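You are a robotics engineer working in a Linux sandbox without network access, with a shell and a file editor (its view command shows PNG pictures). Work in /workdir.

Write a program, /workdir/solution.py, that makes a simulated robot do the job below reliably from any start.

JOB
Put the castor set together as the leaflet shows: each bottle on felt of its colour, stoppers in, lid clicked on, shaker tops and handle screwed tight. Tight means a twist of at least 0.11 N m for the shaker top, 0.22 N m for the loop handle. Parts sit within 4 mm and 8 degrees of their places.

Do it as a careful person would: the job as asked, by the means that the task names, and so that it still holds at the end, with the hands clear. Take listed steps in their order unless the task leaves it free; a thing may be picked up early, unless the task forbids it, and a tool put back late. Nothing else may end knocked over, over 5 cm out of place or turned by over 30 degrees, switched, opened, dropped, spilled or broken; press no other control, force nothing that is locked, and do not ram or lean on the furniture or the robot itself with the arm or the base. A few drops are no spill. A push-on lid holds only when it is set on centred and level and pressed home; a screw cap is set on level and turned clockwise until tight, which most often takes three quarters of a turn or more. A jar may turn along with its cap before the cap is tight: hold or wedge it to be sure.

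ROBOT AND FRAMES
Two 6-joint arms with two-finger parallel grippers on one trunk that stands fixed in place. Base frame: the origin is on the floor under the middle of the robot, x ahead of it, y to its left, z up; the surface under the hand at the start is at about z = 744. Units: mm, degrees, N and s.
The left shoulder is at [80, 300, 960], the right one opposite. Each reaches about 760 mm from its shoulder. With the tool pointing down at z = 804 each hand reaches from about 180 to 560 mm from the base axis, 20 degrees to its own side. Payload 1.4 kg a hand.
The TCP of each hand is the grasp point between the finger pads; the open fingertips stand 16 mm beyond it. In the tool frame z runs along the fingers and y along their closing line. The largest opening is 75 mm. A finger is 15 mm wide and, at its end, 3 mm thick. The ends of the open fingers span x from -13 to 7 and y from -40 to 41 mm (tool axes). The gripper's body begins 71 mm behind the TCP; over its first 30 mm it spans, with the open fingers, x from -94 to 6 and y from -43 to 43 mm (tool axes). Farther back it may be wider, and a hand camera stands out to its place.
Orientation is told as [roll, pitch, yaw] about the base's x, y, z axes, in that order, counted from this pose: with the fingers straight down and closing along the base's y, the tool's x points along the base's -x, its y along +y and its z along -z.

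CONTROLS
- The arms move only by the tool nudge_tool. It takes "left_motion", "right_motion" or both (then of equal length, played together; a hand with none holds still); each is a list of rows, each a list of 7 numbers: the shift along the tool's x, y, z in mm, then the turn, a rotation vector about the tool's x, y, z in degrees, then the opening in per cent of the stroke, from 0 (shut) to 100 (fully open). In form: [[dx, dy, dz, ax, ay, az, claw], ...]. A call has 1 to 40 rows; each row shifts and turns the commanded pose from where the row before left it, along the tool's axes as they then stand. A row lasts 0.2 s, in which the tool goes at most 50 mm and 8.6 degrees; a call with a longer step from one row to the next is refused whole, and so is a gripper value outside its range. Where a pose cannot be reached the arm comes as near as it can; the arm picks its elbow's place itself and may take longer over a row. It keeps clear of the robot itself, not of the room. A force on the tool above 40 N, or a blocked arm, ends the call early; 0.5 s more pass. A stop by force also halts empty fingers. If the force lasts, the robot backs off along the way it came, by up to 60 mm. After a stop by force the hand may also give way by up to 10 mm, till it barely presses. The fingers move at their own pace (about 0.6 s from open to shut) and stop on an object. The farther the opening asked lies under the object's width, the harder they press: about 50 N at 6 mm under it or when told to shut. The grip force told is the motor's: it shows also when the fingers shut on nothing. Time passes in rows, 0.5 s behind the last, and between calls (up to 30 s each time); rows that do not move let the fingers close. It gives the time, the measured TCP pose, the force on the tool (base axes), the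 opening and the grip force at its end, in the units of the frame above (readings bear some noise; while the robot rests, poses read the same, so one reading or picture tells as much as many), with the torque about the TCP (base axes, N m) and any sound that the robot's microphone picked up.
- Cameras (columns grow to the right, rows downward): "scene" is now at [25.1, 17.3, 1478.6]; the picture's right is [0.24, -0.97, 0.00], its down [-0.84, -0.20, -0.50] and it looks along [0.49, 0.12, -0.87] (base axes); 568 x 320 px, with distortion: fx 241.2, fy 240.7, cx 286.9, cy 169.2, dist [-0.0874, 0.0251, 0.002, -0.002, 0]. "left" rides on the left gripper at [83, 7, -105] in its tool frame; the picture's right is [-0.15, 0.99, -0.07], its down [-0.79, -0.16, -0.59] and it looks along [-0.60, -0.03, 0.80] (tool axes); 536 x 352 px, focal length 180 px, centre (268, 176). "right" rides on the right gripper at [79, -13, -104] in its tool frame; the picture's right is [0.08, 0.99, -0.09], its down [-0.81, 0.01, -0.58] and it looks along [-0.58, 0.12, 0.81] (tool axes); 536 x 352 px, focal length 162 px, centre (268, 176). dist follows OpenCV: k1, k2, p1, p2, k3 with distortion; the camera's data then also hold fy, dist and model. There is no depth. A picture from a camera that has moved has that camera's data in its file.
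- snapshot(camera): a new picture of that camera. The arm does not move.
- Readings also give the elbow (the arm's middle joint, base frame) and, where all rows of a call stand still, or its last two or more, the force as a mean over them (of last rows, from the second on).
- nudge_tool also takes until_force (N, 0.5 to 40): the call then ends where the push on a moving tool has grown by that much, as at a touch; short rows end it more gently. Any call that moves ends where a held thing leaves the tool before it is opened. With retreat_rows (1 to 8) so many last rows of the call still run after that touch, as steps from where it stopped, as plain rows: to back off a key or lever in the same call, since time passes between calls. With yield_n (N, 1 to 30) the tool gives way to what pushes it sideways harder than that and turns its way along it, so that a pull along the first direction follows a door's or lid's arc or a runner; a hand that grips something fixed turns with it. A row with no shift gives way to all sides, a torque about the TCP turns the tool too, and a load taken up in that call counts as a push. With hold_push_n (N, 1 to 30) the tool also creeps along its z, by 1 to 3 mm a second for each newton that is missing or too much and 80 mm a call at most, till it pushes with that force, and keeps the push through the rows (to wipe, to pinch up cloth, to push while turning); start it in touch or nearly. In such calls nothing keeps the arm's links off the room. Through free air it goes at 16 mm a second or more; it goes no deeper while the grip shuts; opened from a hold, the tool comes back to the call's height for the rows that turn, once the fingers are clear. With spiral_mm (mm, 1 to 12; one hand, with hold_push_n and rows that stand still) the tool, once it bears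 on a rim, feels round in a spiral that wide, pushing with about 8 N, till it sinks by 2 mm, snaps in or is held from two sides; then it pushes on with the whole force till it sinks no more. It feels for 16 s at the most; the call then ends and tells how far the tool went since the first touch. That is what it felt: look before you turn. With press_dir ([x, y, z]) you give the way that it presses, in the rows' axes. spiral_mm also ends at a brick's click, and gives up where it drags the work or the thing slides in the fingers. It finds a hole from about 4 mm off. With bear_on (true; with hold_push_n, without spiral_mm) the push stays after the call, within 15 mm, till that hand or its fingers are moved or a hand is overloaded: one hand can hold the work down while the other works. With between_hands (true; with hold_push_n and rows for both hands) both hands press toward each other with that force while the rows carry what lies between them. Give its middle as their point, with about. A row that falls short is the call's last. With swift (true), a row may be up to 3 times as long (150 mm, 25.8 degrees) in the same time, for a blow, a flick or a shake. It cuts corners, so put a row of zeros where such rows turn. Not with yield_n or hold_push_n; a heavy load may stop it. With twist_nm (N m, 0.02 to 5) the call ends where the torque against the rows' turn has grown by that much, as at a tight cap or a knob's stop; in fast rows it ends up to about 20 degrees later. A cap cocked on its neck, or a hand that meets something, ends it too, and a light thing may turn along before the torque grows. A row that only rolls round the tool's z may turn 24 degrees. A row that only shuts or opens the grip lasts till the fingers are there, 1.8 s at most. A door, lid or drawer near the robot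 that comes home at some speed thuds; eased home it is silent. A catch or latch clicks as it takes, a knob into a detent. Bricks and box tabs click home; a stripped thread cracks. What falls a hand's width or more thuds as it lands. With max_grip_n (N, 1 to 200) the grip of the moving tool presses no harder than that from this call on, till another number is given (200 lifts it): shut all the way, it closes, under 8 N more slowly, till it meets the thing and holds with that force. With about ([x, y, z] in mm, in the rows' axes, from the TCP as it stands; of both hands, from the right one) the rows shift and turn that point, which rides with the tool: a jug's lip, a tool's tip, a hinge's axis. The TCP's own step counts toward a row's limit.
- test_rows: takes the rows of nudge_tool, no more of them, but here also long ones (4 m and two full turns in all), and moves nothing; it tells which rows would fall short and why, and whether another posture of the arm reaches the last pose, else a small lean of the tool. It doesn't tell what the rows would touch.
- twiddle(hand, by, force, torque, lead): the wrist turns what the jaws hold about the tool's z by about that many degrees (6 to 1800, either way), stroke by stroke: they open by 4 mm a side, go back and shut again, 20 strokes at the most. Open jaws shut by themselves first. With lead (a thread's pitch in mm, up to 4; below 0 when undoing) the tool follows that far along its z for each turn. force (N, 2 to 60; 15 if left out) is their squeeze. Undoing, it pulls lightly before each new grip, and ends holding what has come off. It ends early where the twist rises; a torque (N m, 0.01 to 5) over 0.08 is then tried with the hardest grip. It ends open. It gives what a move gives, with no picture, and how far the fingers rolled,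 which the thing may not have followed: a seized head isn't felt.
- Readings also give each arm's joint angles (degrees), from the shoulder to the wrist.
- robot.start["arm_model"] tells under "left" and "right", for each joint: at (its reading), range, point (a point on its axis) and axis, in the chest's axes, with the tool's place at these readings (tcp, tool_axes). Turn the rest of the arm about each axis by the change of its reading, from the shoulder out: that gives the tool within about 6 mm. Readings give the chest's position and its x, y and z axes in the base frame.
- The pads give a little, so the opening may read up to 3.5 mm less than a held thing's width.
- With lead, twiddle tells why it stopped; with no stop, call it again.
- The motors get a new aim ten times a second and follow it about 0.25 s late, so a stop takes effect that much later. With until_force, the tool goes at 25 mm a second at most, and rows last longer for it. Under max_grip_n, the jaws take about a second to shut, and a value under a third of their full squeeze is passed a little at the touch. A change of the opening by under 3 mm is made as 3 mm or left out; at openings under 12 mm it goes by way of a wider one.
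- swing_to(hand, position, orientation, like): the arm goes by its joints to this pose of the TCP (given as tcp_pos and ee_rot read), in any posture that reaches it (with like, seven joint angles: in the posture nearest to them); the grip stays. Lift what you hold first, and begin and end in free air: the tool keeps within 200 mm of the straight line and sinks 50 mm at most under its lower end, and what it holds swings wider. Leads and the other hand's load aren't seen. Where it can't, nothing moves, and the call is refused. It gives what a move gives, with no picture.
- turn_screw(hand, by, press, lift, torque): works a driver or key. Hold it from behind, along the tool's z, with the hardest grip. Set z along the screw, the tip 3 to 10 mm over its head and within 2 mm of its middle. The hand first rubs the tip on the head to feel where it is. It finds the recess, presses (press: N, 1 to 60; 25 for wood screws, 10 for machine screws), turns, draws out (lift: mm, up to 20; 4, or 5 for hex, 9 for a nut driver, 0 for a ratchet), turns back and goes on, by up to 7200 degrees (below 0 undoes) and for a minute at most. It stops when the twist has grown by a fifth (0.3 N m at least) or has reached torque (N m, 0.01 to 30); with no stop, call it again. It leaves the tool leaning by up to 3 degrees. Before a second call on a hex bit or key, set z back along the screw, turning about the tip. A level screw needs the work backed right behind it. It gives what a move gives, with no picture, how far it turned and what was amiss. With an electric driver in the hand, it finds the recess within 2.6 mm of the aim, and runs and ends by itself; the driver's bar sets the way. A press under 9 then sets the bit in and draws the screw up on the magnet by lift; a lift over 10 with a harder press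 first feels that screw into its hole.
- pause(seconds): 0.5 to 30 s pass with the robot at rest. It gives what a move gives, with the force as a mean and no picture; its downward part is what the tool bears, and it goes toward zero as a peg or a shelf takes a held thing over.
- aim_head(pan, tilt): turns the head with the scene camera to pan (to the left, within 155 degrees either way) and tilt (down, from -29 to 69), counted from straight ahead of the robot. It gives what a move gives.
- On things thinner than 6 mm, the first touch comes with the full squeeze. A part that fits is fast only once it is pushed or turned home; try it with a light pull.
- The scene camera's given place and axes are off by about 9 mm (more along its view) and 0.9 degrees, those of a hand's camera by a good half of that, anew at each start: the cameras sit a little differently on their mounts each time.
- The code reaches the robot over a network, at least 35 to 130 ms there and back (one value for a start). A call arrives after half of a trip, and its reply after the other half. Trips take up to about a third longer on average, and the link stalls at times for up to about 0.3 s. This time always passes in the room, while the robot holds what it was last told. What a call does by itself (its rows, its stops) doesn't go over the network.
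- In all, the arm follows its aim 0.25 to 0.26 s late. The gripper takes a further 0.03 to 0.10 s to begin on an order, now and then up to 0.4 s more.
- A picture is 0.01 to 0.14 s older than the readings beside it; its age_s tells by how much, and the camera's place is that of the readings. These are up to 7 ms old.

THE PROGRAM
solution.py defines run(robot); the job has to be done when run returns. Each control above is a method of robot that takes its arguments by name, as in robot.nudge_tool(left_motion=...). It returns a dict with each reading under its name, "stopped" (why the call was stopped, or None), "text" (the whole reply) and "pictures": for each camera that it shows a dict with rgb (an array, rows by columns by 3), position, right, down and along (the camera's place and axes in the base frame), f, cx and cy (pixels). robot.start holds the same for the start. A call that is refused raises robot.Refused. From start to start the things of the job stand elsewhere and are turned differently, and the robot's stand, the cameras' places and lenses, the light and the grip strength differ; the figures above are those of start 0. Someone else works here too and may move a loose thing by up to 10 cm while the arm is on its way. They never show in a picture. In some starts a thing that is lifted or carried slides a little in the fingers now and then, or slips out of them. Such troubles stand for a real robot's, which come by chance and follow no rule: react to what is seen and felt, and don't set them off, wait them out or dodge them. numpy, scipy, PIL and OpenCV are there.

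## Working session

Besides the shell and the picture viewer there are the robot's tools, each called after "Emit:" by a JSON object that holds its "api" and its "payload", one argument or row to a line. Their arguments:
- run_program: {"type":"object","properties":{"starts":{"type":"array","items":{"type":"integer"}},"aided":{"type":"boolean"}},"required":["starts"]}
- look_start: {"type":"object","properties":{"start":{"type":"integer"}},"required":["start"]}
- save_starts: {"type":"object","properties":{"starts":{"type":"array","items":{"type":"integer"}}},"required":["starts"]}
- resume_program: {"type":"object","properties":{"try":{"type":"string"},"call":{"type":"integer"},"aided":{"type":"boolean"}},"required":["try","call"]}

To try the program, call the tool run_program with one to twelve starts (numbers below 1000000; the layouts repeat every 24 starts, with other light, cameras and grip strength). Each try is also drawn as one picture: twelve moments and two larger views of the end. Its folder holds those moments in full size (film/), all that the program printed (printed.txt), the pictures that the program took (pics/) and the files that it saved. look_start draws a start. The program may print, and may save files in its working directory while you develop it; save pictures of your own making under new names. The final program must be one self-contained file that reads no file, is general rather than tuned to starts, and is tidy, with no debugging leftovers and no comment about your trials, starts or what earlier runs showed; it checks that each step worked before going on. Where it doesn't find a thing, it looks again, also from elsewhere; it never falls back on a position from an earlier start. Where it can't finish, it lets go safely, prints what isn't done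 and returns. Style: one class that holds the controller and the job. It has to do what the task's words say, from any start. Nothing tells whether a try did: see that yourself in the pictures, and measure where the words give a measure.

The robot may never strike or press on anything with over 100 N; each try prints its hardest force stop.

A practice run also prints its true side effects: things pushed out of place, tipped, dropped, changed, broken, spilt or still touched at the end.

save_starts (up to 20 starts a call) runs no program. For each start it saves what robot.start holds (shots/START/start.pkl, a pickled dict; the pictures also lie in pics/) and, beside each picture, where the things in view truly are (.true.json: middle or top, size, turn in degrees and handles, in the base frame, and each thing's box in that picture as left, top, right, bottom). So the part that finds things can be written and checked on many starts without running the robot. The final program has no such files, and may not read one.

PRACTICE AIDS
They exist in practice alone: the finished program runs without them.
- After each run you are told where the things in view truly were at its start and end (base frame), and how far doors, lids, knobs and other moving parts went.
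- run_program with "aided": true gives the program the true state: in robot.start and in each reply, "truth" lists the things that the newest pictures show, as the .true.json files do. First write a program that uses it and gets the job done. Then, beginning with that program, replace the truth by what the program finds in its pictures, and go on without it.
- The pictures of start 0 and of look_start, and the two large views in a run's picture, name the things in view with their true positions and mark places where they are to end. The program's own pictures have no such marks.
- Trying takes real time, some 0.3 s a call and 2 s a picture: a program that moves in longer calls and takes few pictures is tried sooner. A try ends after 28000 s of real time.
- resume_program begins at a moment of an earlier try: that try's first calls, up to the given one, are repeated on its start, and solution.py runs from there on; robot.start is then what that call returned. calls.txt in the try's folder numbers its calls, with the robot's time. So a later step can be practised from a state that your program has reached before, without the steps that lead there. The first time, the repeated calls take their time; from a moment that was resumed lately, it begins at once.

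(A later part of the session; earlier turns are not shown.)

```bash
cd /workdir; cat src/a_geom.py src/d_shapes.py src/g_parts.py src/f_find.py
```

```text
"""Assembles the castor set: frame, five bottles, stoppers, shaker tops, lid and handle.

The arms are first calibrated from their own hand cameras.  Every part is then located by
fitting its outline to several pictures, and every step is checked before the next begins.
Lengths are in mm and angles in degrees; part dimensions are given for a set of scale 1.
"""
import contextlib
import functools
import itertools
from types import SimpleNamespace as Record

import cv2
import numpy as np
from numpy.linalg import inv as inverse
from scipy import ndimage, sparse
from scipy.linalg import block_diag
from scipy.optimize import linear_sum_assignment
from scipy.sparse.csgraph import connected_components, dijkstra
from scipy.spatial import ConvexHull, cKDTree
from scipy.spatial.transform import Rotation

HANDS = ("left", "right")
SIDE = {"left": 1.0, "right": -1.0}
OTHER = {"left": "right", "right": "left"}
UP = np.array([0.0, 0.0, 1.0])
TOOL_DOWN = np.diag([-1.0, 1.0, -1.0])


# ---------------------------------------------------------------- geometry

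def vec(*values):
    return np.array(values, float)


def length(v):
    return np.linalg.norm(v, axis=-1)


def unit(v):
    return v / np.maximum(length(v), 1e-9)[..., None]


def wrap(angle, period=360.0):
    return (angle + period / 2) % period - period / 2


def heading(v):
    return np.degrees(np.arctan2(v[..., 1], v[..., 0]))


def bearing(angle):
    """Level unit vector(s) at the given heading."""
    a = np.radians(angle)
    return np.stack([np.cos(a), np.sin(a), np.zeros_like(a)], -1)


def rotation(turn):
    turn = np.radians(np.asarray(turn, float))
    angle, cross = length(turn)[..., None, None], skew(unit(turn))
    return np.eye(3) + np.sin(angle) * cross + (1 - np.cos(angle)) * (cross @ cross)


def turn_of(matrix):
    axis = vec(matrix[2, 1] - matrix[1, 2], matrix[0, 2] - matrix[2, 0], matrix[1, 0] - matrix[0, 1])
    return unit(axis) * np.degrees(np.arctan2(length(axis), np.trace(matrix) - 1))


def turn_between(a, b):
    """The shortest turn that takes direction a to direction b."""
    axis = np.cross(a, b)
    return unit(axis) * np.degrees(np.arctan2(length(axis), a @ b))


def tool_axes(azimuth, tilt, roll=0.0):
    """Fingers down, then leaning by tilt so that they point towards the azimuth."""
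    return (rotation(np.multiply.outer(azimuth, UP)) @ rotation(np.multiply.outer(tilt, [0, -1, 0]))
            @ TOOL_DOWN @ rotation([roll, 0, 0]))


def skew(v):
    m = np.zeros(v.shape[:-1] + (3, 3))
    m[..., 0, 1], m[..., 0, 2], m[..., 1, 2] = -v[..., 2], v[..., 1], -v[..., 0]
    return m - np.swapaxes(m, -1, -2)


def pose_of(position, axes=np.eye(3)):
    pose = np.zeros(np.broadcast_shapes(np.shape(position)[:-1], np.shape(axes)[:-2]) + (4, 4))
    pose[..., :3, :3], pose[..., :3, 3], pose[..., 3, 3] = axes, position, 1
    return pose


def apply(pose, points):
    """One pose applied to many points, or many poses to one point."""
    points = np.asarray(points, float)
    return (points @ pose[:3, :3].T if pose.ndim == 2 else pose[..., :3, :3] @ points) + pose[..., :3, 3]


def shifted(pose, shift):
    return pose_of(shift) @ pose


def turned(pose, turn, about):
    r = rotation(turn)
    return pose_of(about - r @ about, r) @ pose


def blend(a, b, share):
    turn, share = turn_of(b[:3, :3] @ inverse(a[:3, :3])), np.asarray(share)[..., None]
    return pose_of(a[:3, 3] + share * (b[:3, 3] - a[:3, 3]), rotation(turn * share) @ a[:3, :3])


def orthonormal(axes):
    u, _, vt = np.linalg.svd(axes)
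    return u @ vt


# ---------------------------------------------------------------- the parts' shapes
# A shape has convex pieces, which fill its space; its outline is drawn from solids and wires.

MAP_STEP = 2.0
WORK_AREA = ((210, -520), (830, 660))
LEAFLET = (420, 315)
TABLE_DEPTH = 450.0                                       # how far the table reaches in front of the leaflet
LOOP, LOOP_WIDTH, LOOP_WIRE = 112.0, 51.2, 7.6            # the handle's loop: height of its middle, and size
STEM, STEM_WIDTH = 35.0, 12.5                             # the handle's stem
KNOB, KNOB_WIDTH = 21.5, 13.0                             # the lid's knob
SOCKETS = (vec(-70, 0, 0), vec(-10, 0, 0))
SEATS = {name: 55 * bearing(72.0 * i) for i, name in enumerate(("yellow", "red", "white", "blue", "green"))}


def circle(radius, z, centre=(0, 0, 0), count=24):
    return bearing(np.arange(count) * 360 / count) * radius + UP * z + centre


def hoop(section, centre=(0, 0, 0), count=48):
    """A round wire whose cross-section has the given (radius, height) corners."""
    return np.stack([circle(r, z, centre, count) for r, z in section], 1)


def hoop_pieces(wire):
    return [np.vstack([wire[i - 4], wire[i]]) for i in range(0, len(wire), 4)]


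def lathe(profile, centre=(0, 0, 0)):
    """Convex pieces of a turned body; the profile lists (radius, height) from the foot up."""
    return [np.vstack([circle(*low, centre), circle(*high, centre)]) for low, high in zip(profile, profile[1:])]


def box(*spans):
    return np.array(list(itertools.product(*spans)), float)


def spread(area, step, z):
    """A level grid over an area given by its lower and upper corner."""
    return box(*[np.arange(low, high + 1e-6, step) for low, high in zip(*area)], [z])


def skin_of(pieces, spacing=3.0):
    """Points that cover the surface of convex pieces."""
    points = []
    for piece in pieces:
        for corners in piece[ConvexHull(piece, qhull_options="QJ").simplices]:
            n = int(length(corners - np.roll(corners, 1, 0)).max() / spacing) + 1
            a, b = np.triu_indices(n + 1)
            points.append(np.c_[a, b - a, n - b] @ corners / n)
    return thinned(np.vstack(points), spacing)


def thinned(points, spacing):
    return points[np.unique(np.floor(points / spacing) @ [1, 1e3, 1e6], return_index=True)[1]]


def make_shape(profile, wires=(), more=(), solids=None):
    pieces = lathe(profile) + list(more)
    skin = skin_of(pieces)
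    return Record(pieces=pieces, solids=lathe(profile) if solids is None else solids, wires=list(wires), skin=skin,
                  profile=np.array(profile, float), height=skin[:, 2].max(), radius=length(skin[:, :2]).max())


def joined(shapes, poses):
    """The outline of several shapes as one."""
    return Record(solids=[apply(pose, solid) for shape, pose in zip(shapes, poses) for solid in shape.solids],
                  wires=[apply(pose, wire) for shape, pose in zip(shapes, poses) for wire in shape.wires])


def frame_shape():
    rings = [hoop([(20.3, 0), (20.3, 7.2), (24.2, 8.7), (24.2, 0)], seat) for seat in SEATS.values()]
    tops = [ring[:, 1:3] for ring in rings]
    spokes = [np.linspace(seat * 0.26, seat * 0.55, 8)[:, None] + np.cross(UP, unit(seat)) * [[3.2], [-3.2]] + UP * 7
              for seat in SEATS.values()]
    return make_shape([(13.5, 0), (13.5, 8), (11.7, 16), (12, 27.3)], tops + spokes + [hoop([(4.5, 26)], count=16),
                      hoop([(12, 27)], count=24)], [piece for ring in rings for piece in hoop_pieces(ring)])


def stand_shape():
    column = [(14, 15), (7, 26), (10, 34), (8, 39), (12, 43), (12, 45), (3.8, 45.1), (3.8, 83)]
    plate = [(90, 0), (90, 7), (85, 15)]
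    felts = [hoop([(19.5, 20.7)], seat) for seat in SEATS.values()]
    rims = [lathe([(23.5, 15), (22, 23)], seat)[0] for seat in SEATS.values()]
    return make_shape(column, felts + [hoop(plate[1:], count=96)], lathe(plate) + rims, lathe(column)[-3:])


def holder_shape():
    board = box((-100, 100), (-30, 30), (0, 12))
    sockets = [lathe([(11, 12), (11, 28)], at)[0] for at in SOCKETS]
    return make_shape([(1, 0), (1, 12)], [hoop([(6.8, 28)], at, 32) for at in SOCKETS],
                      [board, box((57, 63), (-3, 3), (12, 22))] + sockets, [board[1::2]])


def handle_shape():
    section = circle(LOOP_WIRE / 2, 0, count=8)[:, :2] + [(LOOP_WIDTH - LOOP_WIRE) / 2, 0]
    loop = hoop(section)[..., [0, 2, 1]] + UP * LOOP
    return make_shape([(12, 0), (12, 13), (7, 16), (6, 48), (11, 58), (11, 69), (5.5, 80), (4.5, 88)], [loop],
                      hoop_pieces(loop))


SHAPES = {
    "stand": stand_shape(),
    "frame": frame_shape(),
    "bottle": make_shape([(19, 0), (19, 58), (10, 86), (10, 104)], [hoop([(6.5, 104)])]),
    "shaker": make_shape([(19, 0), (19, 60), (12, 72), (12, 90)], [hoop([(8.5, 90)])]),
    "jar": make_shape([(19, 0), (19, 60), (15, 65), (15, 82)], [hoop([(12, 82)])]),
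    "stopper": make_shape([(6, 0), (6.5, 14), (9.8, 15), (9.8, 19), (7, 22), (11, 27), (10.5, 38), (4.5, 45)]),
    "top": make_shape([(15.7, 0), (15.5, 13), (14.3, 17), (11, 20.5), (6, 23)]),
    "lid": make_shape([(19, 0), (18.5, 13.5), (15, 18), (3, 22), (6.5, 27.5), (2.5, 33)], [hoop([(18.3, 13.5)])]),
    "handle": handle_shape(),
    "holder": holder_shape(),
}


# ---------------------------------------------------------------- how the parts are handled

PAD = vec(-2, 0, 9)                                       # middle of the finger pads' ends, in the tool's frame
HOVER = pose_of([0, 0, -45])                              # where the hand comes from and goes to
LIFT = 25.0
NEAR_PROBES = np.vstack([np.zeros(3), circle(2.0, 0, count=6)])
WIDE_PROBES = np.vstack([np.zeros(3), circle(4.2, 0, count=12), NEAR_PROBES[1:]])
# pitch and travel of a thread; rim: how far aside the part surely stays on top of it; rows: how many rows of a stroke
# lie between two readings of the twist; press: the push (N) while turning;
# tight: the twist (N m, with a margin) that is asked for, as the mean of so many readings.
THREADS = {"top": Record(pitch=1.7, travel=5.3, rim=5.5, rows=6, press=15, tight=0.165, readings=4),
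           "handle": Record(pitch=1.3, travel=6.3, rim=7.5, rows=3, press=2, tight=0.36, readings=1)}
IDLE_TWIST = 0.1                                          # what the arm's friction adds to a reading of the twist
STROKE_STEP = 3.75
TRIES = 9
CLEARLY = 1.3                                             # evidence that leaves no doubt about a sighting
ROUND = 24                                                # a round part is tried in so many turns
PARTS = {"stand": "stand", "frame": "frame", "holder": "holder", "yellow bottle": "bottle", "red bottle": "bottle",
         "blue jar": "jar", "white shaker": "shaker", "green shaker": "shaker", "handle": "handle", "lid": "lid",
         "top 1": "top", "top 2": "top", "stopper 1": "stopper", "stopper 2": "stopper"}
# What goes on what, in the leaflet's order.
STEPS = {"frame": "stand", "yellow bottle": "frame", "red bottle": "frame", "blue jar": "frame",
         "white shaker": "frame", "green shaker": "frame", "stopper 1": "yellow bottle", "stopper 2": "red bottle",
         "top 1": "white shaker", "top 2": "green shaker", "lid": "blue jar", "handle": "frame"}
BOTTLES = ("bottle", "shaker", "jar")
# Kinds that look alike are searched for together; the larger come first.
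LOOKALIKES = [("frame",), ("holder",), BOTTLES, ("handle",), ("lid", "top", "stopper")]
# symmetry: like turns about its axis; least_score: edge agreement that counts as seen; weight in N;
# tips: the fingertips' height over its foot; width: its width there; seat: its foot's height over the foot of
# what it goes on; depth: how far it goes in to get there; short: how far above that it may stop;
# press: the force (N) that sets it on.
WAYS = {kind: Record(**dict(zip("symmetry least_score weight tips width seat depth short press".split(), values)))
        for kind, values in {
            "stand": (1, 0.25, 11.0, 50, 8, 0, 0, 0, 0),
            "holder": (1, 0.3, 0, 0, 0, 0, 0, 0, 0),
            "frame": (5, 0.22, 3.5, 14, 24, 45.5, 38, 6, 4),
            "bottle": (ROUND, 0.15, 1.1, 87, 20, -29.5, 38, 3, 4),
            "shaker": (ROUND, 0.18, 1.1, 73, 24, -29.5, 38, 3, 4),
            "jar": (ROUND, 0.18, 1.1, 66, 30, -29.5, 38, 3, 4),
            "stopper": (ROUND, 0.16, 0.3, 23, 22, 89, 15, 6, 23),
            "top": (ROUND, 0.3, 0.3, 3.5, 31, 85.3, 4.7, 2.4, 4),
            "lid": (ROUND, 0.3, 0.3, 3.5, 38, 71.5, 10.5, 5, 22),
            "handle": (2, 0.28, 1.0, 53, 22, 34.2, 3.3, 1.7, 4)}.items()}


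def rigid(pose):
    return pose_of(pose[:3, 3], orthonormal(pose[:3, :3]))


def plumb(pose):
    return pose_of(pose[:3, 3], rotation(turn_between(unit(pose[:3, 2]), UP)) @ pose[:3, :3])


def lean_of(pose):
    return np.degrees(np.arctan2(length(pose[:2, 2]), pose[2, 2]))


def upright(pose):
    return lean_of(pose) < 35


def middle_of(kind, pose):
    return apply(pose, UP * SHAPES[kind].height / 2)


def spins(angles):
    return pose_of(np.zeros(3), rotation(np.multiply.outer(angles, UP)))


def lying_pose(kind):
    """How a part of scale 1 lies on its side at the origin."""
    shape = SHAPES[kind]
    height, radius, tilt = (LOOP, 9.3, 91.7) if kind == "handle" else (shape.height / 2, shape.radius, 90)
    return pose_of(UP * radius, rotation([tilt, 0, 0])) @ pose_of(-UP * height)


def net_twists(thing):
    """The twists that were read while a part was turned, less what they read while it ran freely."""
    twists = np.array(thing.twists)
    return twists - np.median(twists[twists < 2 * IDLE_TWIST])


def grips_about(tips, tilts, azimuths):
    """Tool poses about an upright axis, by tilt and azimuth, whose fingertips reach down to a height."""
    tilt, azimuth = box(tilts, azimuths).T
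    axes = tool_axes(azimuth, tilt)
    return pose_of((tips + np.abs(axes[:, 2]) @ [8, 0, 7])[:, None] * UP - axes @ PAD, axes)


@functools.lru_cache(None)
def grip_sites(kind, scale):
    """The places by which a part can be carried: its width there, a cost, and the tool poses in the part's frame."""
    way, tilts = WAYS[kind], np.r_[-60:131:10, 35, 44, 47, 53, 56, 125].astype(float)
    azimuths = np.linspace(0, 360 / way.symmetry, round(ROUND / way.symmetry), endpoint=False)
    sites = [(way.width * scale, 0, grips_about(way.tips * scale, tilts, azimuths))]
    if kind == "handle":                                  # by its bulb, by the wall of its loop, or by its stem
        wall = 1.35 * LOOP_WIRE * scale
        ring = pose_of(UP * LOOP * scale, rotation([-90, 0, 0])) @ grips_about(-6.5, range(-20, 61, 10), range(0, 360, 15))
        sides = pose_of(np.outer([1, -1], [0, (LOOP_WIDTH * scale - wall) / 2, 0]))
        across = tool_axes(*box(range(0, 180, 5), (80, 90, 100)).T)
        sites = [(sites[0][0], 0, sites[0][2] @ pose_of([0, 0, -3])), (wall, 8, np.vstack(ring @ sides[:, None])),
                 (STEM_WIDTH * scale, 12, pose_of(UP * STEM * scale, across) @ pose_of([1, 0, -12]))]
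    skin, free = cKDTree(SHAPES[kind].skin * scale), []
    for width, cost, poses in sites:
        balls = gripper_balls(width + 12)
        gaps = [[(skin.query(apply(pose, balls[:, :3] + back * HOVER[:3, 3]))[0] - balls[:, 3]).min()
                 for back in (0, 0.3, 0.6)] for pose in poses]
        free.append((width, cost, poses[np.min(gaps, 1) > 2.5]))
    return free


# ---------------------------------------------------------------- finding things

def best_views(views, spot, count=12):
    if not views:
        raise RuntimeError("no picture could be taken")
    worth = np.array([sight(view.tool, spot) if view.arm else 1 for view in views]) + 1e-6
    return [views[i] for i in np.argsort(-worth)[:count] if worth[i] > 0.15 * worth.max()]


def overhead(views, z):
    """A view from straight above, merged from the others at one height."""
    spots = spread(WORK_AREA, MAP_STEP, z)
    colour, weight = np.full((len(spots), 3), 0.08), np.full(len(spots), 0.02)
    for view in views:
        pixels = project(view, spots)
        trust = sample(view.clear, pixels) * np.minimum(280 / length(spots - view.pose[:3, 3]), 1) ** 3
        if np.count_nonzero(trust) > 1000:
            colour += trust[:, None] * sample(np.log(view.rgb + np.float32(12)), pixels)
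            weight += trust
    rgb = np.uint8(np.clip(np.exp(colour / weight[:, None]) - 12, 0, 255)).reshape(len(np.unique(spots[:, 0])), -1, 3)
    height = 20000.0
    return Record(rgb=rgb, arm=None, edges={}, clear=np.ones(rgb.shape[:2], np.uint8), f=height / MAP_STEP,
                  centre=np.zeros(2), pose=pose_of(spots[0] + UP * height, [[0, 1, 0], [1, 0, 0], [0, 0, -1]]))


def hues(rgb):
    """How much colours look like each of the felts' colours."""
    r, g, b = np.moveaxis(np.log(np.asarray(rgb, np.float32) + 12), -1, 0)
    high, low = np.maximum, np.minimum
    return {"yellow": low(r, g) - b - abs(r - g - 0.1), "red": r - high(g, b) - 0.1, "blue": b - high(r, g),
            "green": g - high(r, b) + 0.1, "white": 0.4 - np.ptp([r, g, b], axis=0)}


def colour_at(views, points):
    seen = [sample(view.rgb, pixels)[sample(view.clear, pixels) > 0]
            for view in best_views(views, points[0]) for pixels in [project(view, points)]]
    return np.median(np.vstack(seen + [np.zeros(3)]), 0)


def scan(views, shape, axes, spots):
    """Edge agreement of a shape that is turned one way, at each of many spots."""
    scores = np.zeros(len(spots))
    tiles = np.floor(spots[:, :2] / (130 if views[0].arm else 300)) @ [1, 100]
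    for here in (tiles == tile for tile in np.unique(tiles)):
        middle, count = spots[here].mean(0), 10
        moves = pose_of(spots[here] - middle)
        for view in best_views(views, middle):
            points, normals = outline(view, shape, pose_of(middle, axes))
            skip = len(points) // (50 if view.arm else 140) + 1
            scores[here] += agreement(view, points[::skip], normals[::skip], moves, 1.6)
            count += len(points) / skip
        scores[here] /= count
    return scores


def peaks(spots, scores, count, apart):
    """Indices of the best spots that lie apart from each other."""
    scores, found = scores.copy(), []
    while len(found) < count and len(scores) and scores.max() > -np.inf:
        found.append(scores.argmax())
        scores[length((spots - spots[found[-1]])[:, :2]) < apart] = -np.inf
    return found


def rough_poses(views, kind, scale, spots, count, lying=False):
    """The likeliest poses of a kind of part, upright or lying, at spots on the surface that bears it."""
    shape, way = SHAPES[kind], WAYS[kind]
    rest = lying_pose(kind) if lying else np.eye(4)
    period = 360 if lying else 360 / way.symmetry
    yaws = np.arange(0, period, 250 / max(shape.radius, lying * shape.height / 2.5)) if period > 20 else [0]
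    poses = [pose_of(np.zeros(3), rotation(UP * yaw) * scale) @ rest for yaw in yaws]
    if len(yaws) > 1:
        views = [overhead(views, spots[0, 2] + (shape.radius if lying and kind != "handle" else 9) * scale)]
    scores = np.array([scan(views, shape, pose[:3, :3], spots + pose[:3, 3]) for pose in poses])
    return [shifted(poses[scores[:, i].argmax()], spots[i]) for i in peaks(spots, scores.max(0), count, 22)]


def refine(views, kind, pose, others, reach=4.0):
    """Fits a part near a pose, leaving it the freedom that it has where it rests."""
    shape, middle, fits = SHAPES[kind], middle_of(kind, pose), []
    views = best_views(views, middle, 14)
    if upright(pose):
        yaw = 30 if kind == "handle" else reach * (WAYS[kind].symmetry < ROUND)
        return fit_shape(views, shape, pose, [reach, reach, 4, 0, 0, yaw], others, trust=0.02)
    roll = 35 * (kind == "handle")
    for turn in (0,) if roll else (0, 180):               # a lying part looks much the same end for end
        fit = Record(pose=turned(pose, UP * turn, middle))
        for span in ([reach + 2, 10, reach + 2, 12, 7, roll], [3, 3, 3, 4, 3, roll / 2]):
            fit = fit_shape(views, shape, fit.pose, span, others, apply(fit.pose, UP * 0.7 * shape.height),
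                            orthonormal(fit.pose[:3, :3]), 0.01)
        fits.append(fit)
    return max(fits, key=lambda fit: fit.score)


def merit(fit):
    """A fit's score, marked down where little of the outline was in sight."""
    return fit.score * min(fit.count / 150, 1)


def evidence(fit, kind):
    """How clearly a fit shows a kind of part; from 1 on it counts as seen."""
    return merit(fit) / WAYS[kind].least_score


def split_view(view, shape, pose, others):
    """Masks a held part in a view, and adds a view of that part in the tool's frame."""
    hulls, depth = hulls_of(view, shape.pieces, pose), length(pose[:3, 3] - view.pose[:3, 3])
    hidden = paint(view, [hull for hull in covers_in(view, others) if hull.depth < depth])
    view.in_hand = Record(**{**vars(view), "edges": {}, "pose": inverse(view.tool) @ view.pose, "clear": view.clear * ~hidden})
    view.clear = view.clear * ~paint(view, hulls, 2)


def grip_freedom(kind, grip):
    """The axes of a held part's play between the pads, and how far it may lean and roll there."""
    axis = unit(grip[:3, 2])
    axes = np.eye(3) if abs(axis[1]) > 0.3 else orthonormal(np.c_[np.cross([0, 1, 0], axis), [0, 1, 0], axis])
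    return (axes, *{"handle": (12, 30), "frame": (2, 4)}.get(kind, (1, 0)))


def fit_in_hand(views, kind, grip, doubted):
    """How a part sits between the pads.  The simplest account that fits is taken: as before, slid, or swung too."""
    views, (axes, lean, roll) = [view.in_hand for view in views], grip_freedom(kind, grip)
    aslant = lean * (kind == "handle")                    # its round bulb lets it settle aslant as the fingers close
    fits = [fit_shape(views, SHAPES[kind], grip, reach, (), PAD, axes, 0.02)
            for reach in ([1.2, 0.8, 1.2, aslant], [1, 0.8, 14, lean, 0, min(roll, 4)], [4, 1.5, 14, lean, 14, roll])]
    if not aslant:
        fits[0].pose = grip
    enough = (0.9 if doubted or kind == "frame" else 0.75) * max(fit.score for fit in fits) - 0.03
    return next(fit for fit in fits if fit.score > enough or fit.score < 0.05)


def body_colour(views, pose):
    """Which bottle this is.  White takes on the light's cast and the blue is pale, so these two get a lead."""
    likeness = hues(colour_at(views, apply(pose, circle(8, 35, count=8))))
    return max(likeness, key=lambda name: likeness[name] + 0.22 * (name in ("white", "blue")))


def skin_now(thing):
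    return apply(thing.pose, thing.shape.skin)


def free_spots(spots, bodies, gap):
    """Those spots that lie at least a gap outside the ground plan of each of the bodies."""
    for points in bodies:
        sides = ConvexHull(points[:, :2], qhull_options="QJ").equations
        spots = spots[(spots[:, :2] @ sides[:, :2].T + sides[:, 2]).max(1) > gap]
    return spots


def find_stand(views, spots, scale=None):
    """The stand is where four strong colours lie on a ring; the blue one tells how it is turned."""
    top = overhead(views, spots[0, 2] + 18)
    colours = hues(cv2.GaussianBlur(top.rgb, (0, 0), 4))
    radius = length(SEATS["blue"]) * (scale or 1)
    ring = cv2.circle(np.zeros((61, 61), np.uint8), (30, 30), int(radius / MAP_STEP), 1, 1)
    around = [cv2.dilate(colours[name], ring) for name in SEATS if name != "white"]
    foot = spots[sample(np.min(around, 0) + np.mean(around, 0), project(top, spots)).argmax()]
    yaws = np.arange(0.0, 360, 3)
    yaw = yaws[sample(colours["blue"], project(top, foot + radius * bearing(yaws))).argmax()] - heading(SEATS["blue"])
    fit = Record(pose=pose_of(foot, rotation(UP * yaw) * (scale or 1)))
    for reach in [[12, 12, 3, 0, 0, 10]] if scale else [[10, 10, 16, 0, 0, 8, 10], [3, 3, 3, 1.5, 1.5, 2, 2]]:
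        fit = fit_shape(best_views(views, foot, 16), SHAPES["stand"], fit.pose, reach)
    return fit
```

```bash
cd /workdir; cat src/m_control.py
```

```text
class CastorJob:
    """Controls both arms and does the job.  A step that cannot go on raises RuntimeError."""

    def __init__(self, robot):
        self.robot = robot
        self.mishaps = (RuntimeError, ValueError, robot.Refused)
        self.arms = {hand: make_arm(robot.start, hand) for hand in HANDS}
        self.reading = robot.start
        self.sounds = ""
        self.random = np.random.default_rng(1)
        self.table, self.scale = 744.0, 1.0
        self.things = {name: Record(name=name, kind=kind, shape=SHAPES[kind], pose=None, last_pose=None,
                                    fast=False, done=False, tries=0, twists=[IDLE_TWIST] * 4)
                       for name, kind in PARTS.items()}
        self.views = []
        self.back = vec(-1, 0, 0, -500)
        self.scenery = skin_of([box((100, 178), (-520, 520), (790, 895))] + [
            lathe([(55, -20), (55, 90)], arm.points[0])[0] for arm in self.arms.values()], 12)

    # ------------------------------------------------------------ moving the arms

    def note(self, reading):
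        self.reading = reading
        self.sounds += reading["text"]
        for arm in self.arms.values():
            arm.motors, arm.opening = read_motors(arm, reading), reading[arm.hand + "_grip_width"]

    def drive(self, arm, aims, still=0):
        """Gives the motors one aim per row.  Returns False if the robot cut the motion short."""
        rows = []
        for arm.aim in aims:
            start, end = arm.command, chain(arm, arm.aim)[0]
            step = inverse(start) @ end
            count = int(max(length(step[:3, 3]) / 49, length(turn_of(step[:3, :3])) / 8.5)) + 1
            for pose in blend(start, end, np.arange(1, count + 1) / count):
                step = inverse(arm.command) @ pose
                shift, turn = step[:3, 3].round(1), turn_of(step[:3, :3]).round(2)   # the robot takes them no finer
                arm.command = arm.command @ pose_of(shift, rotation(turn))
                rows.append([*shift, *turn])
        rows = [[*map(float, row), float(100 * arm.claw / FULL_OPENING)] for row in rows + [[0] * 6] * still]
        whole = True
        while rows and whole:
            self.note(self.robot.nudge_tool(**{arm.hand + "_motion": rows[:40]}))
            rows = rows[40:]
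            if self.reading["stopped"] or any(word in self.reading["text"] for word in ("out of reach", "would meet")):
                self.take_command()
                whole = False
        if arm.held and arm.opening < 4:
            self.carried(arm)[2, 3] = self.table
            thing, arm.held = arm.held, None
            expect_weight(arm, 0)
            self.lose(thing, "has slipped out of the fingers")
        return whole

    def take_command(self):
        """Makes the commanded poses known again after the robot has changed them."""
        for hand, arm in self.arms.items():
            arm.aim, arm.command = arm.motors.copy(), read_pose(self.reading, hand)
            self.note(self.robot.swing_to(hand=hand, position=self.reading[hand + "_tcp_pos"],
                                          orientation=self.reading[hand + "_ee_rot"]))

    def follow(self, arm, path, still=2, force=0.0, free=True):
        """Moves through link angles, one set per row, with each motor leading by its friction."""
        aims, reached, run = [], joints_now(arm), np.zeros(6)
        for q in path:
            moves = np.abs(q - reached) > np.where(arm.way * (q - reached) > 0, 0.03, 0.15)
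            way = np.where(moves, np.sign(q - reached), arm.way)
            run = run * (way == arm.way) + moves * np.abs(q - reached)
            arm.way, reached = way, np.where(moves, q, reached)
            lead = way * friction(arm, q) * np.where(run > 0, 1, HOLDING_LEAD)
            aims.append(aim_for(arm, q, lead + (push_lag(arm, q, -UP * force, PAD) if force else 0)))
        doubt = min(np.abs(path[-1] - joints_now(arm)).max() / 20, 1)
        arm.lag_doubt += doubt * np.diag(np.r_[np.full(6, 0.04), 0.04, 0.1, 0.1, 0.1, 0.05, 0.05, 0] ** 2)
        done = self.drive(arm, aims, still)
        if done and free and still:
            learn_lags(arm, run > RUN_UP)
        return done

    def glide(self, arm, goal, speed=8.0, **options):
        """Moves the tool along a straight line, at about that many mm per row."""
        now = tool_now(arm)
        far = max(length(goal[:3, 3] - now[:3, 3]), 3 * length(turn_of(goal[:3, :3] @ now[:3, :3].T)))
        path = solve_joints(arm, blend(now, goal, eased(far / speed)), -3)
        if np.isnan(path).any():
            raise RuntimeError("a pose is out of reach")
        return self.follow(arm, path, **options)

    def settle(self, arm, goal, local=PAD, within=1.0, tries=7, fresh=False):
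        """Brings a point of the tool to within so many mm sideways of where the goal has it.

        A sticking joint makes no small steps, so the joints that are off back away and come again.
        """
        q = solve_joints(arm, goal, -3)
        if np.isnan(q[0]):
            raise RuntimeError("a pose is out of reach")
        jac = tool_jacobian(arm, q, local)
        step, allowed = run_up(jac), vec(within, within, within + 0.7, 1.2, 1.2, 1.2)
        for attempt in range(tries):
            now = joints_now(arm)
            off = sum(group * (length(jac @ ((q - now) * group) / allowed) > 1 or fresh and not attempt)
                      for group in (PITCH_JOINTS, ~PITCH_JOINTS)) > 0
            if not off.any():
                break
            arm.way = np.where(off, np.sign(step), arm.way)
            lead = arm.way * friction(arm, q)
            aims = [aim_for(arm, np.where(off, q - step * back, now), lead * np.where(off, side, HOLDING_LEAD))
                    for back, side in ((1, -1), (1, -1), (1, 1), (0, 1))]
            if self.drive(arm, aims, 2):
                learn_lags(arm, off)
        return jac @ (q - joints_now(arm))

    def bear(self, arm, force=0.0, still=1):
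        """Presses down with a force without moving; with none, the arm rests on its friction."""
        q = joints_now(arm)
        aim = aim_for(arm, q, push_lag(arm, q, -UP * force, PAD) + self.holding_lead(arm) * ~PITCH_JOINTS)
        self.drive(arm, np.linspace(arm.aim, aim, 2 + int(force / 8))[1:], still)

    def holding_lead(self, arm):
        return HOLDING_LEAD * arm.way * friction(arm, arm.motors)

    def dip(self, arm, depth):
        """Lowers the tool by the shoulder alone, which keeps it on its line."""
        q, lead = joints_now(arm), self.holding_lead(arm)
        rate = tool_jacobian(arm, q)[2, 1]
        q[1] -= depth / rate
        for extra in (0.1, 0.5, 1.0):
            arm.way[1], lead[1] = 1, friction(arm, q)[1] + extra
            if not self.drive(arm, [aim_for(arm, q, lead)], 1) or (joints_now(arm)[1] - q[1]) * rate < 1:
                break

    def press(self, arm, tool, force, push=2.0):
        """Pushes down along the upright through a tool pose, harder while nothing gives; returns the height left."""
        left = tool_now(arm)[2, 3] - tool[2, 3]
        while push < force + 3 and left > -7 and "heard: snap" not in self.sounds:
            q, lower = solve_joints(arm, shifted(tool, np.outer([left, left - 1], UP)), -3)
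            if np.isnan(q + lower).any() or length(apply(tool_now(arm), PAD)[:2] - apply(tool, PAD)[:2]) > 8:
                break
            arm.way = np.where(PITCH_JOINTS, np.sign(lower - q), arm.way)
            lead = arm.way * friction(arm, q) * PRESSING_LEAD + push_lag(arm, q, -UP * min(push, force), PAD)
            if not self.drive(arm, [aim_for(arm, q, lead)]):
                break
            before, left = left, tool_now(arm)[2, 3] - tool[2, 3]
            push += 3 * (before - left < 0.8)
        return left

    def set_claw(self, arm, opening):
        arm.claw = float(np.clip(opening, 0, FULL_OPENING))
        self.drive(arm, [], 2)

    # ------------------------------------------------------------ keeping clear

    def obstacles(self, arm, *without, more=()):
        """All that an arm could touch; the other arm gives way to it unless that holds something."""
        other = self.arms[OTHER[arm.hand]]
        centres, radii = arm_balls(other, (joints_now(other) if other.held else PARKED)[None], other.opening)
        shell = unit(box(*[(-1, -0.3, 0.3, 1)] * 3))
        clouds = [skin_now(thing) for thing in self.known(arm.held, *without)]
        clouds += [apply(thing.last_pose, thing.shape.skin) for thing in self.lost()]
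        return cKDTree(np.vstack(clouds + [*more, self.scenery, *(centres[0, :, None] + radii[:, None, None] * shell)[radii > 9]]))

    def clearance(self, arm, path, obstacles, opening, cargo=()):
        """Room around the arm at each set of link angles; -1000 where these are out of reach."""
        room = np.full(path.shape[:-1], -1000.0)
        valid = ~np.isnan(path[..., 0])
        if valid.any():
            centres, radii = arm_balls(arm, path[valid], opening, cargo)
            gaps = np.minimum(obstacles.query(centres, 1, 0.05, distance_upper_bound=70)[0],
                              centres[..., 2] - self.table + TABLE_LEEWAY)
            room[valid] = (gaps - radii).min(1)
        return room

    def floor(self, arm):
        """The height above which an arm meets no loose part, wherever that has got to."""
        return 10 + max(self.table + thing.shape.height * self.scale if thing.pose is None else skin_now(thing)[:, 2].max()
                        for thing in self.things.values() if not thing.done and thing is not arm.held)

    def waypoints(self, arm, q, more):
        """Link angles above and beside a given set, through which a way may lead; some more are drawn at random."""
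        inwards = -bearing(q[0] * arm.axes[0, 2])
        shifts = np.vstack([DETOURS, self.random.uniform([10, -40, -90], [190, 130, 90], (more, 3))])
        nodes = solve_joints(arm, shifted(tool_at(arm, q), shifts @ [UP, inwards, np.cross(UP, inwards)]))
        return np.vstack([nodes[~np.isnan(nodes[:, 0])], np.r_[q[0], PARKED[1:]]])

    def find_route(self, arm, goal, more, caution):
        """Corner points, as link angles, of the shortest free way to the goal, if there is one."""
        ends, opening = np.array([joints_now(arm), goal]), arm.opening if arm.held else arm.claw
        obstacles, cargo = self.obstacles(arm), cargo_of(arm)
        nodes = np.vstack([self.waypoints(arm, q, more) for q in ends])
        nodes = np.vstack([ends, nodes[self.clearance(arm, nodes, obstacles, opening, cargo) > 10 * caution]])
        tips = tool_at(arm, ends)[:, :3, 3]
        room = np.minimum(self.clearance(arm, ends, obstacles, opening, cargo), 14 * caution)
        cost = length((nodes[:, None] - nodes) * SWING) + 3
        floor, risk, checked = self.floor(arm), 0.4 if len(self.known()) == len(PARTS) else 2, set()
        while len(checked) < 300:
            before, route = dijkstra(cost, indices=0, return_predecessors=True)[1], [1]
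            if before[1] < 0:
                break
            while route[0]:
                route.insert(0, before[route[0]])
            if checked >= set(zip(route, route[1:])):
                return nodes[route]
            leg = min(set(zip(route, route[1:])) - checked)
            checked.add(leg)
            path = np.linspace(*nodes[list(leg)], int(cost[leg] / 1.7) + 2)
            way = tool_at(arm, path)[:, :3, 3]
            needed = (room - 2 + 0.3 * caution * np.maximum(length(way[:, None] - tips) - 25, 0)).min(1)
            centres, radii = arm_balls(arm, path[1:], opening, cargo)
            # Loose things may have been moved, so ways that pass over all of them are preferred.
            cost[leg] += risk * length(np.diff(way[:, :2], axis=0))[(centres[..., 2] - radii).min(1) < floor].sum()
            if (self.clearance(arm, path, obstacles, opening, cargo) < np.minimum(needed, 28 * caution)).any():
                cost[leg] = cost[leg[::-1]] = np.inf
        return None

    def travel(self, arm, goal, still=3, needed=True):
        """Takes the arm to link angles or a tool pose, around whatever is in the way."""
        other = self.arms[OTHER[arm.hand]]
        if goal is not PARKED and not other.held:
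            self.park(other)
        goal = goal if goal.ndim == 1 else solve_joints(arm, goal, 0)
        routes = (self.find_route(arm, goal, *effort) for effort in ((0, 1), (24, 0.7), (24, 0.3)) if not np.isnan(goal[0]))
        corners = next((route for route in routes if route is not None), None)
        if corners is None:
            if needed:
                raise RuntimeError("there is no free way for the %s arm" % arm.hand)
            return False
        path = np.vstack([a + (b - a) * eased(length((b - a) * SWING) / 5)[:, None] for a, b in zip(corners, corners[1:])])
        if not self.follow(arm, path, still):
            self.follow(arm, path[length(path - joints_now(arm)).argmin()::-1][:4])
            raise RuntimeError("the %s arm was stopped on its way" % arm.hand)
        return True

    def park(self, arm):
        if np.abs(joints_now(arm) - PARKED).max() > 6:
            self.travel(arm, PARKED, 0)
```

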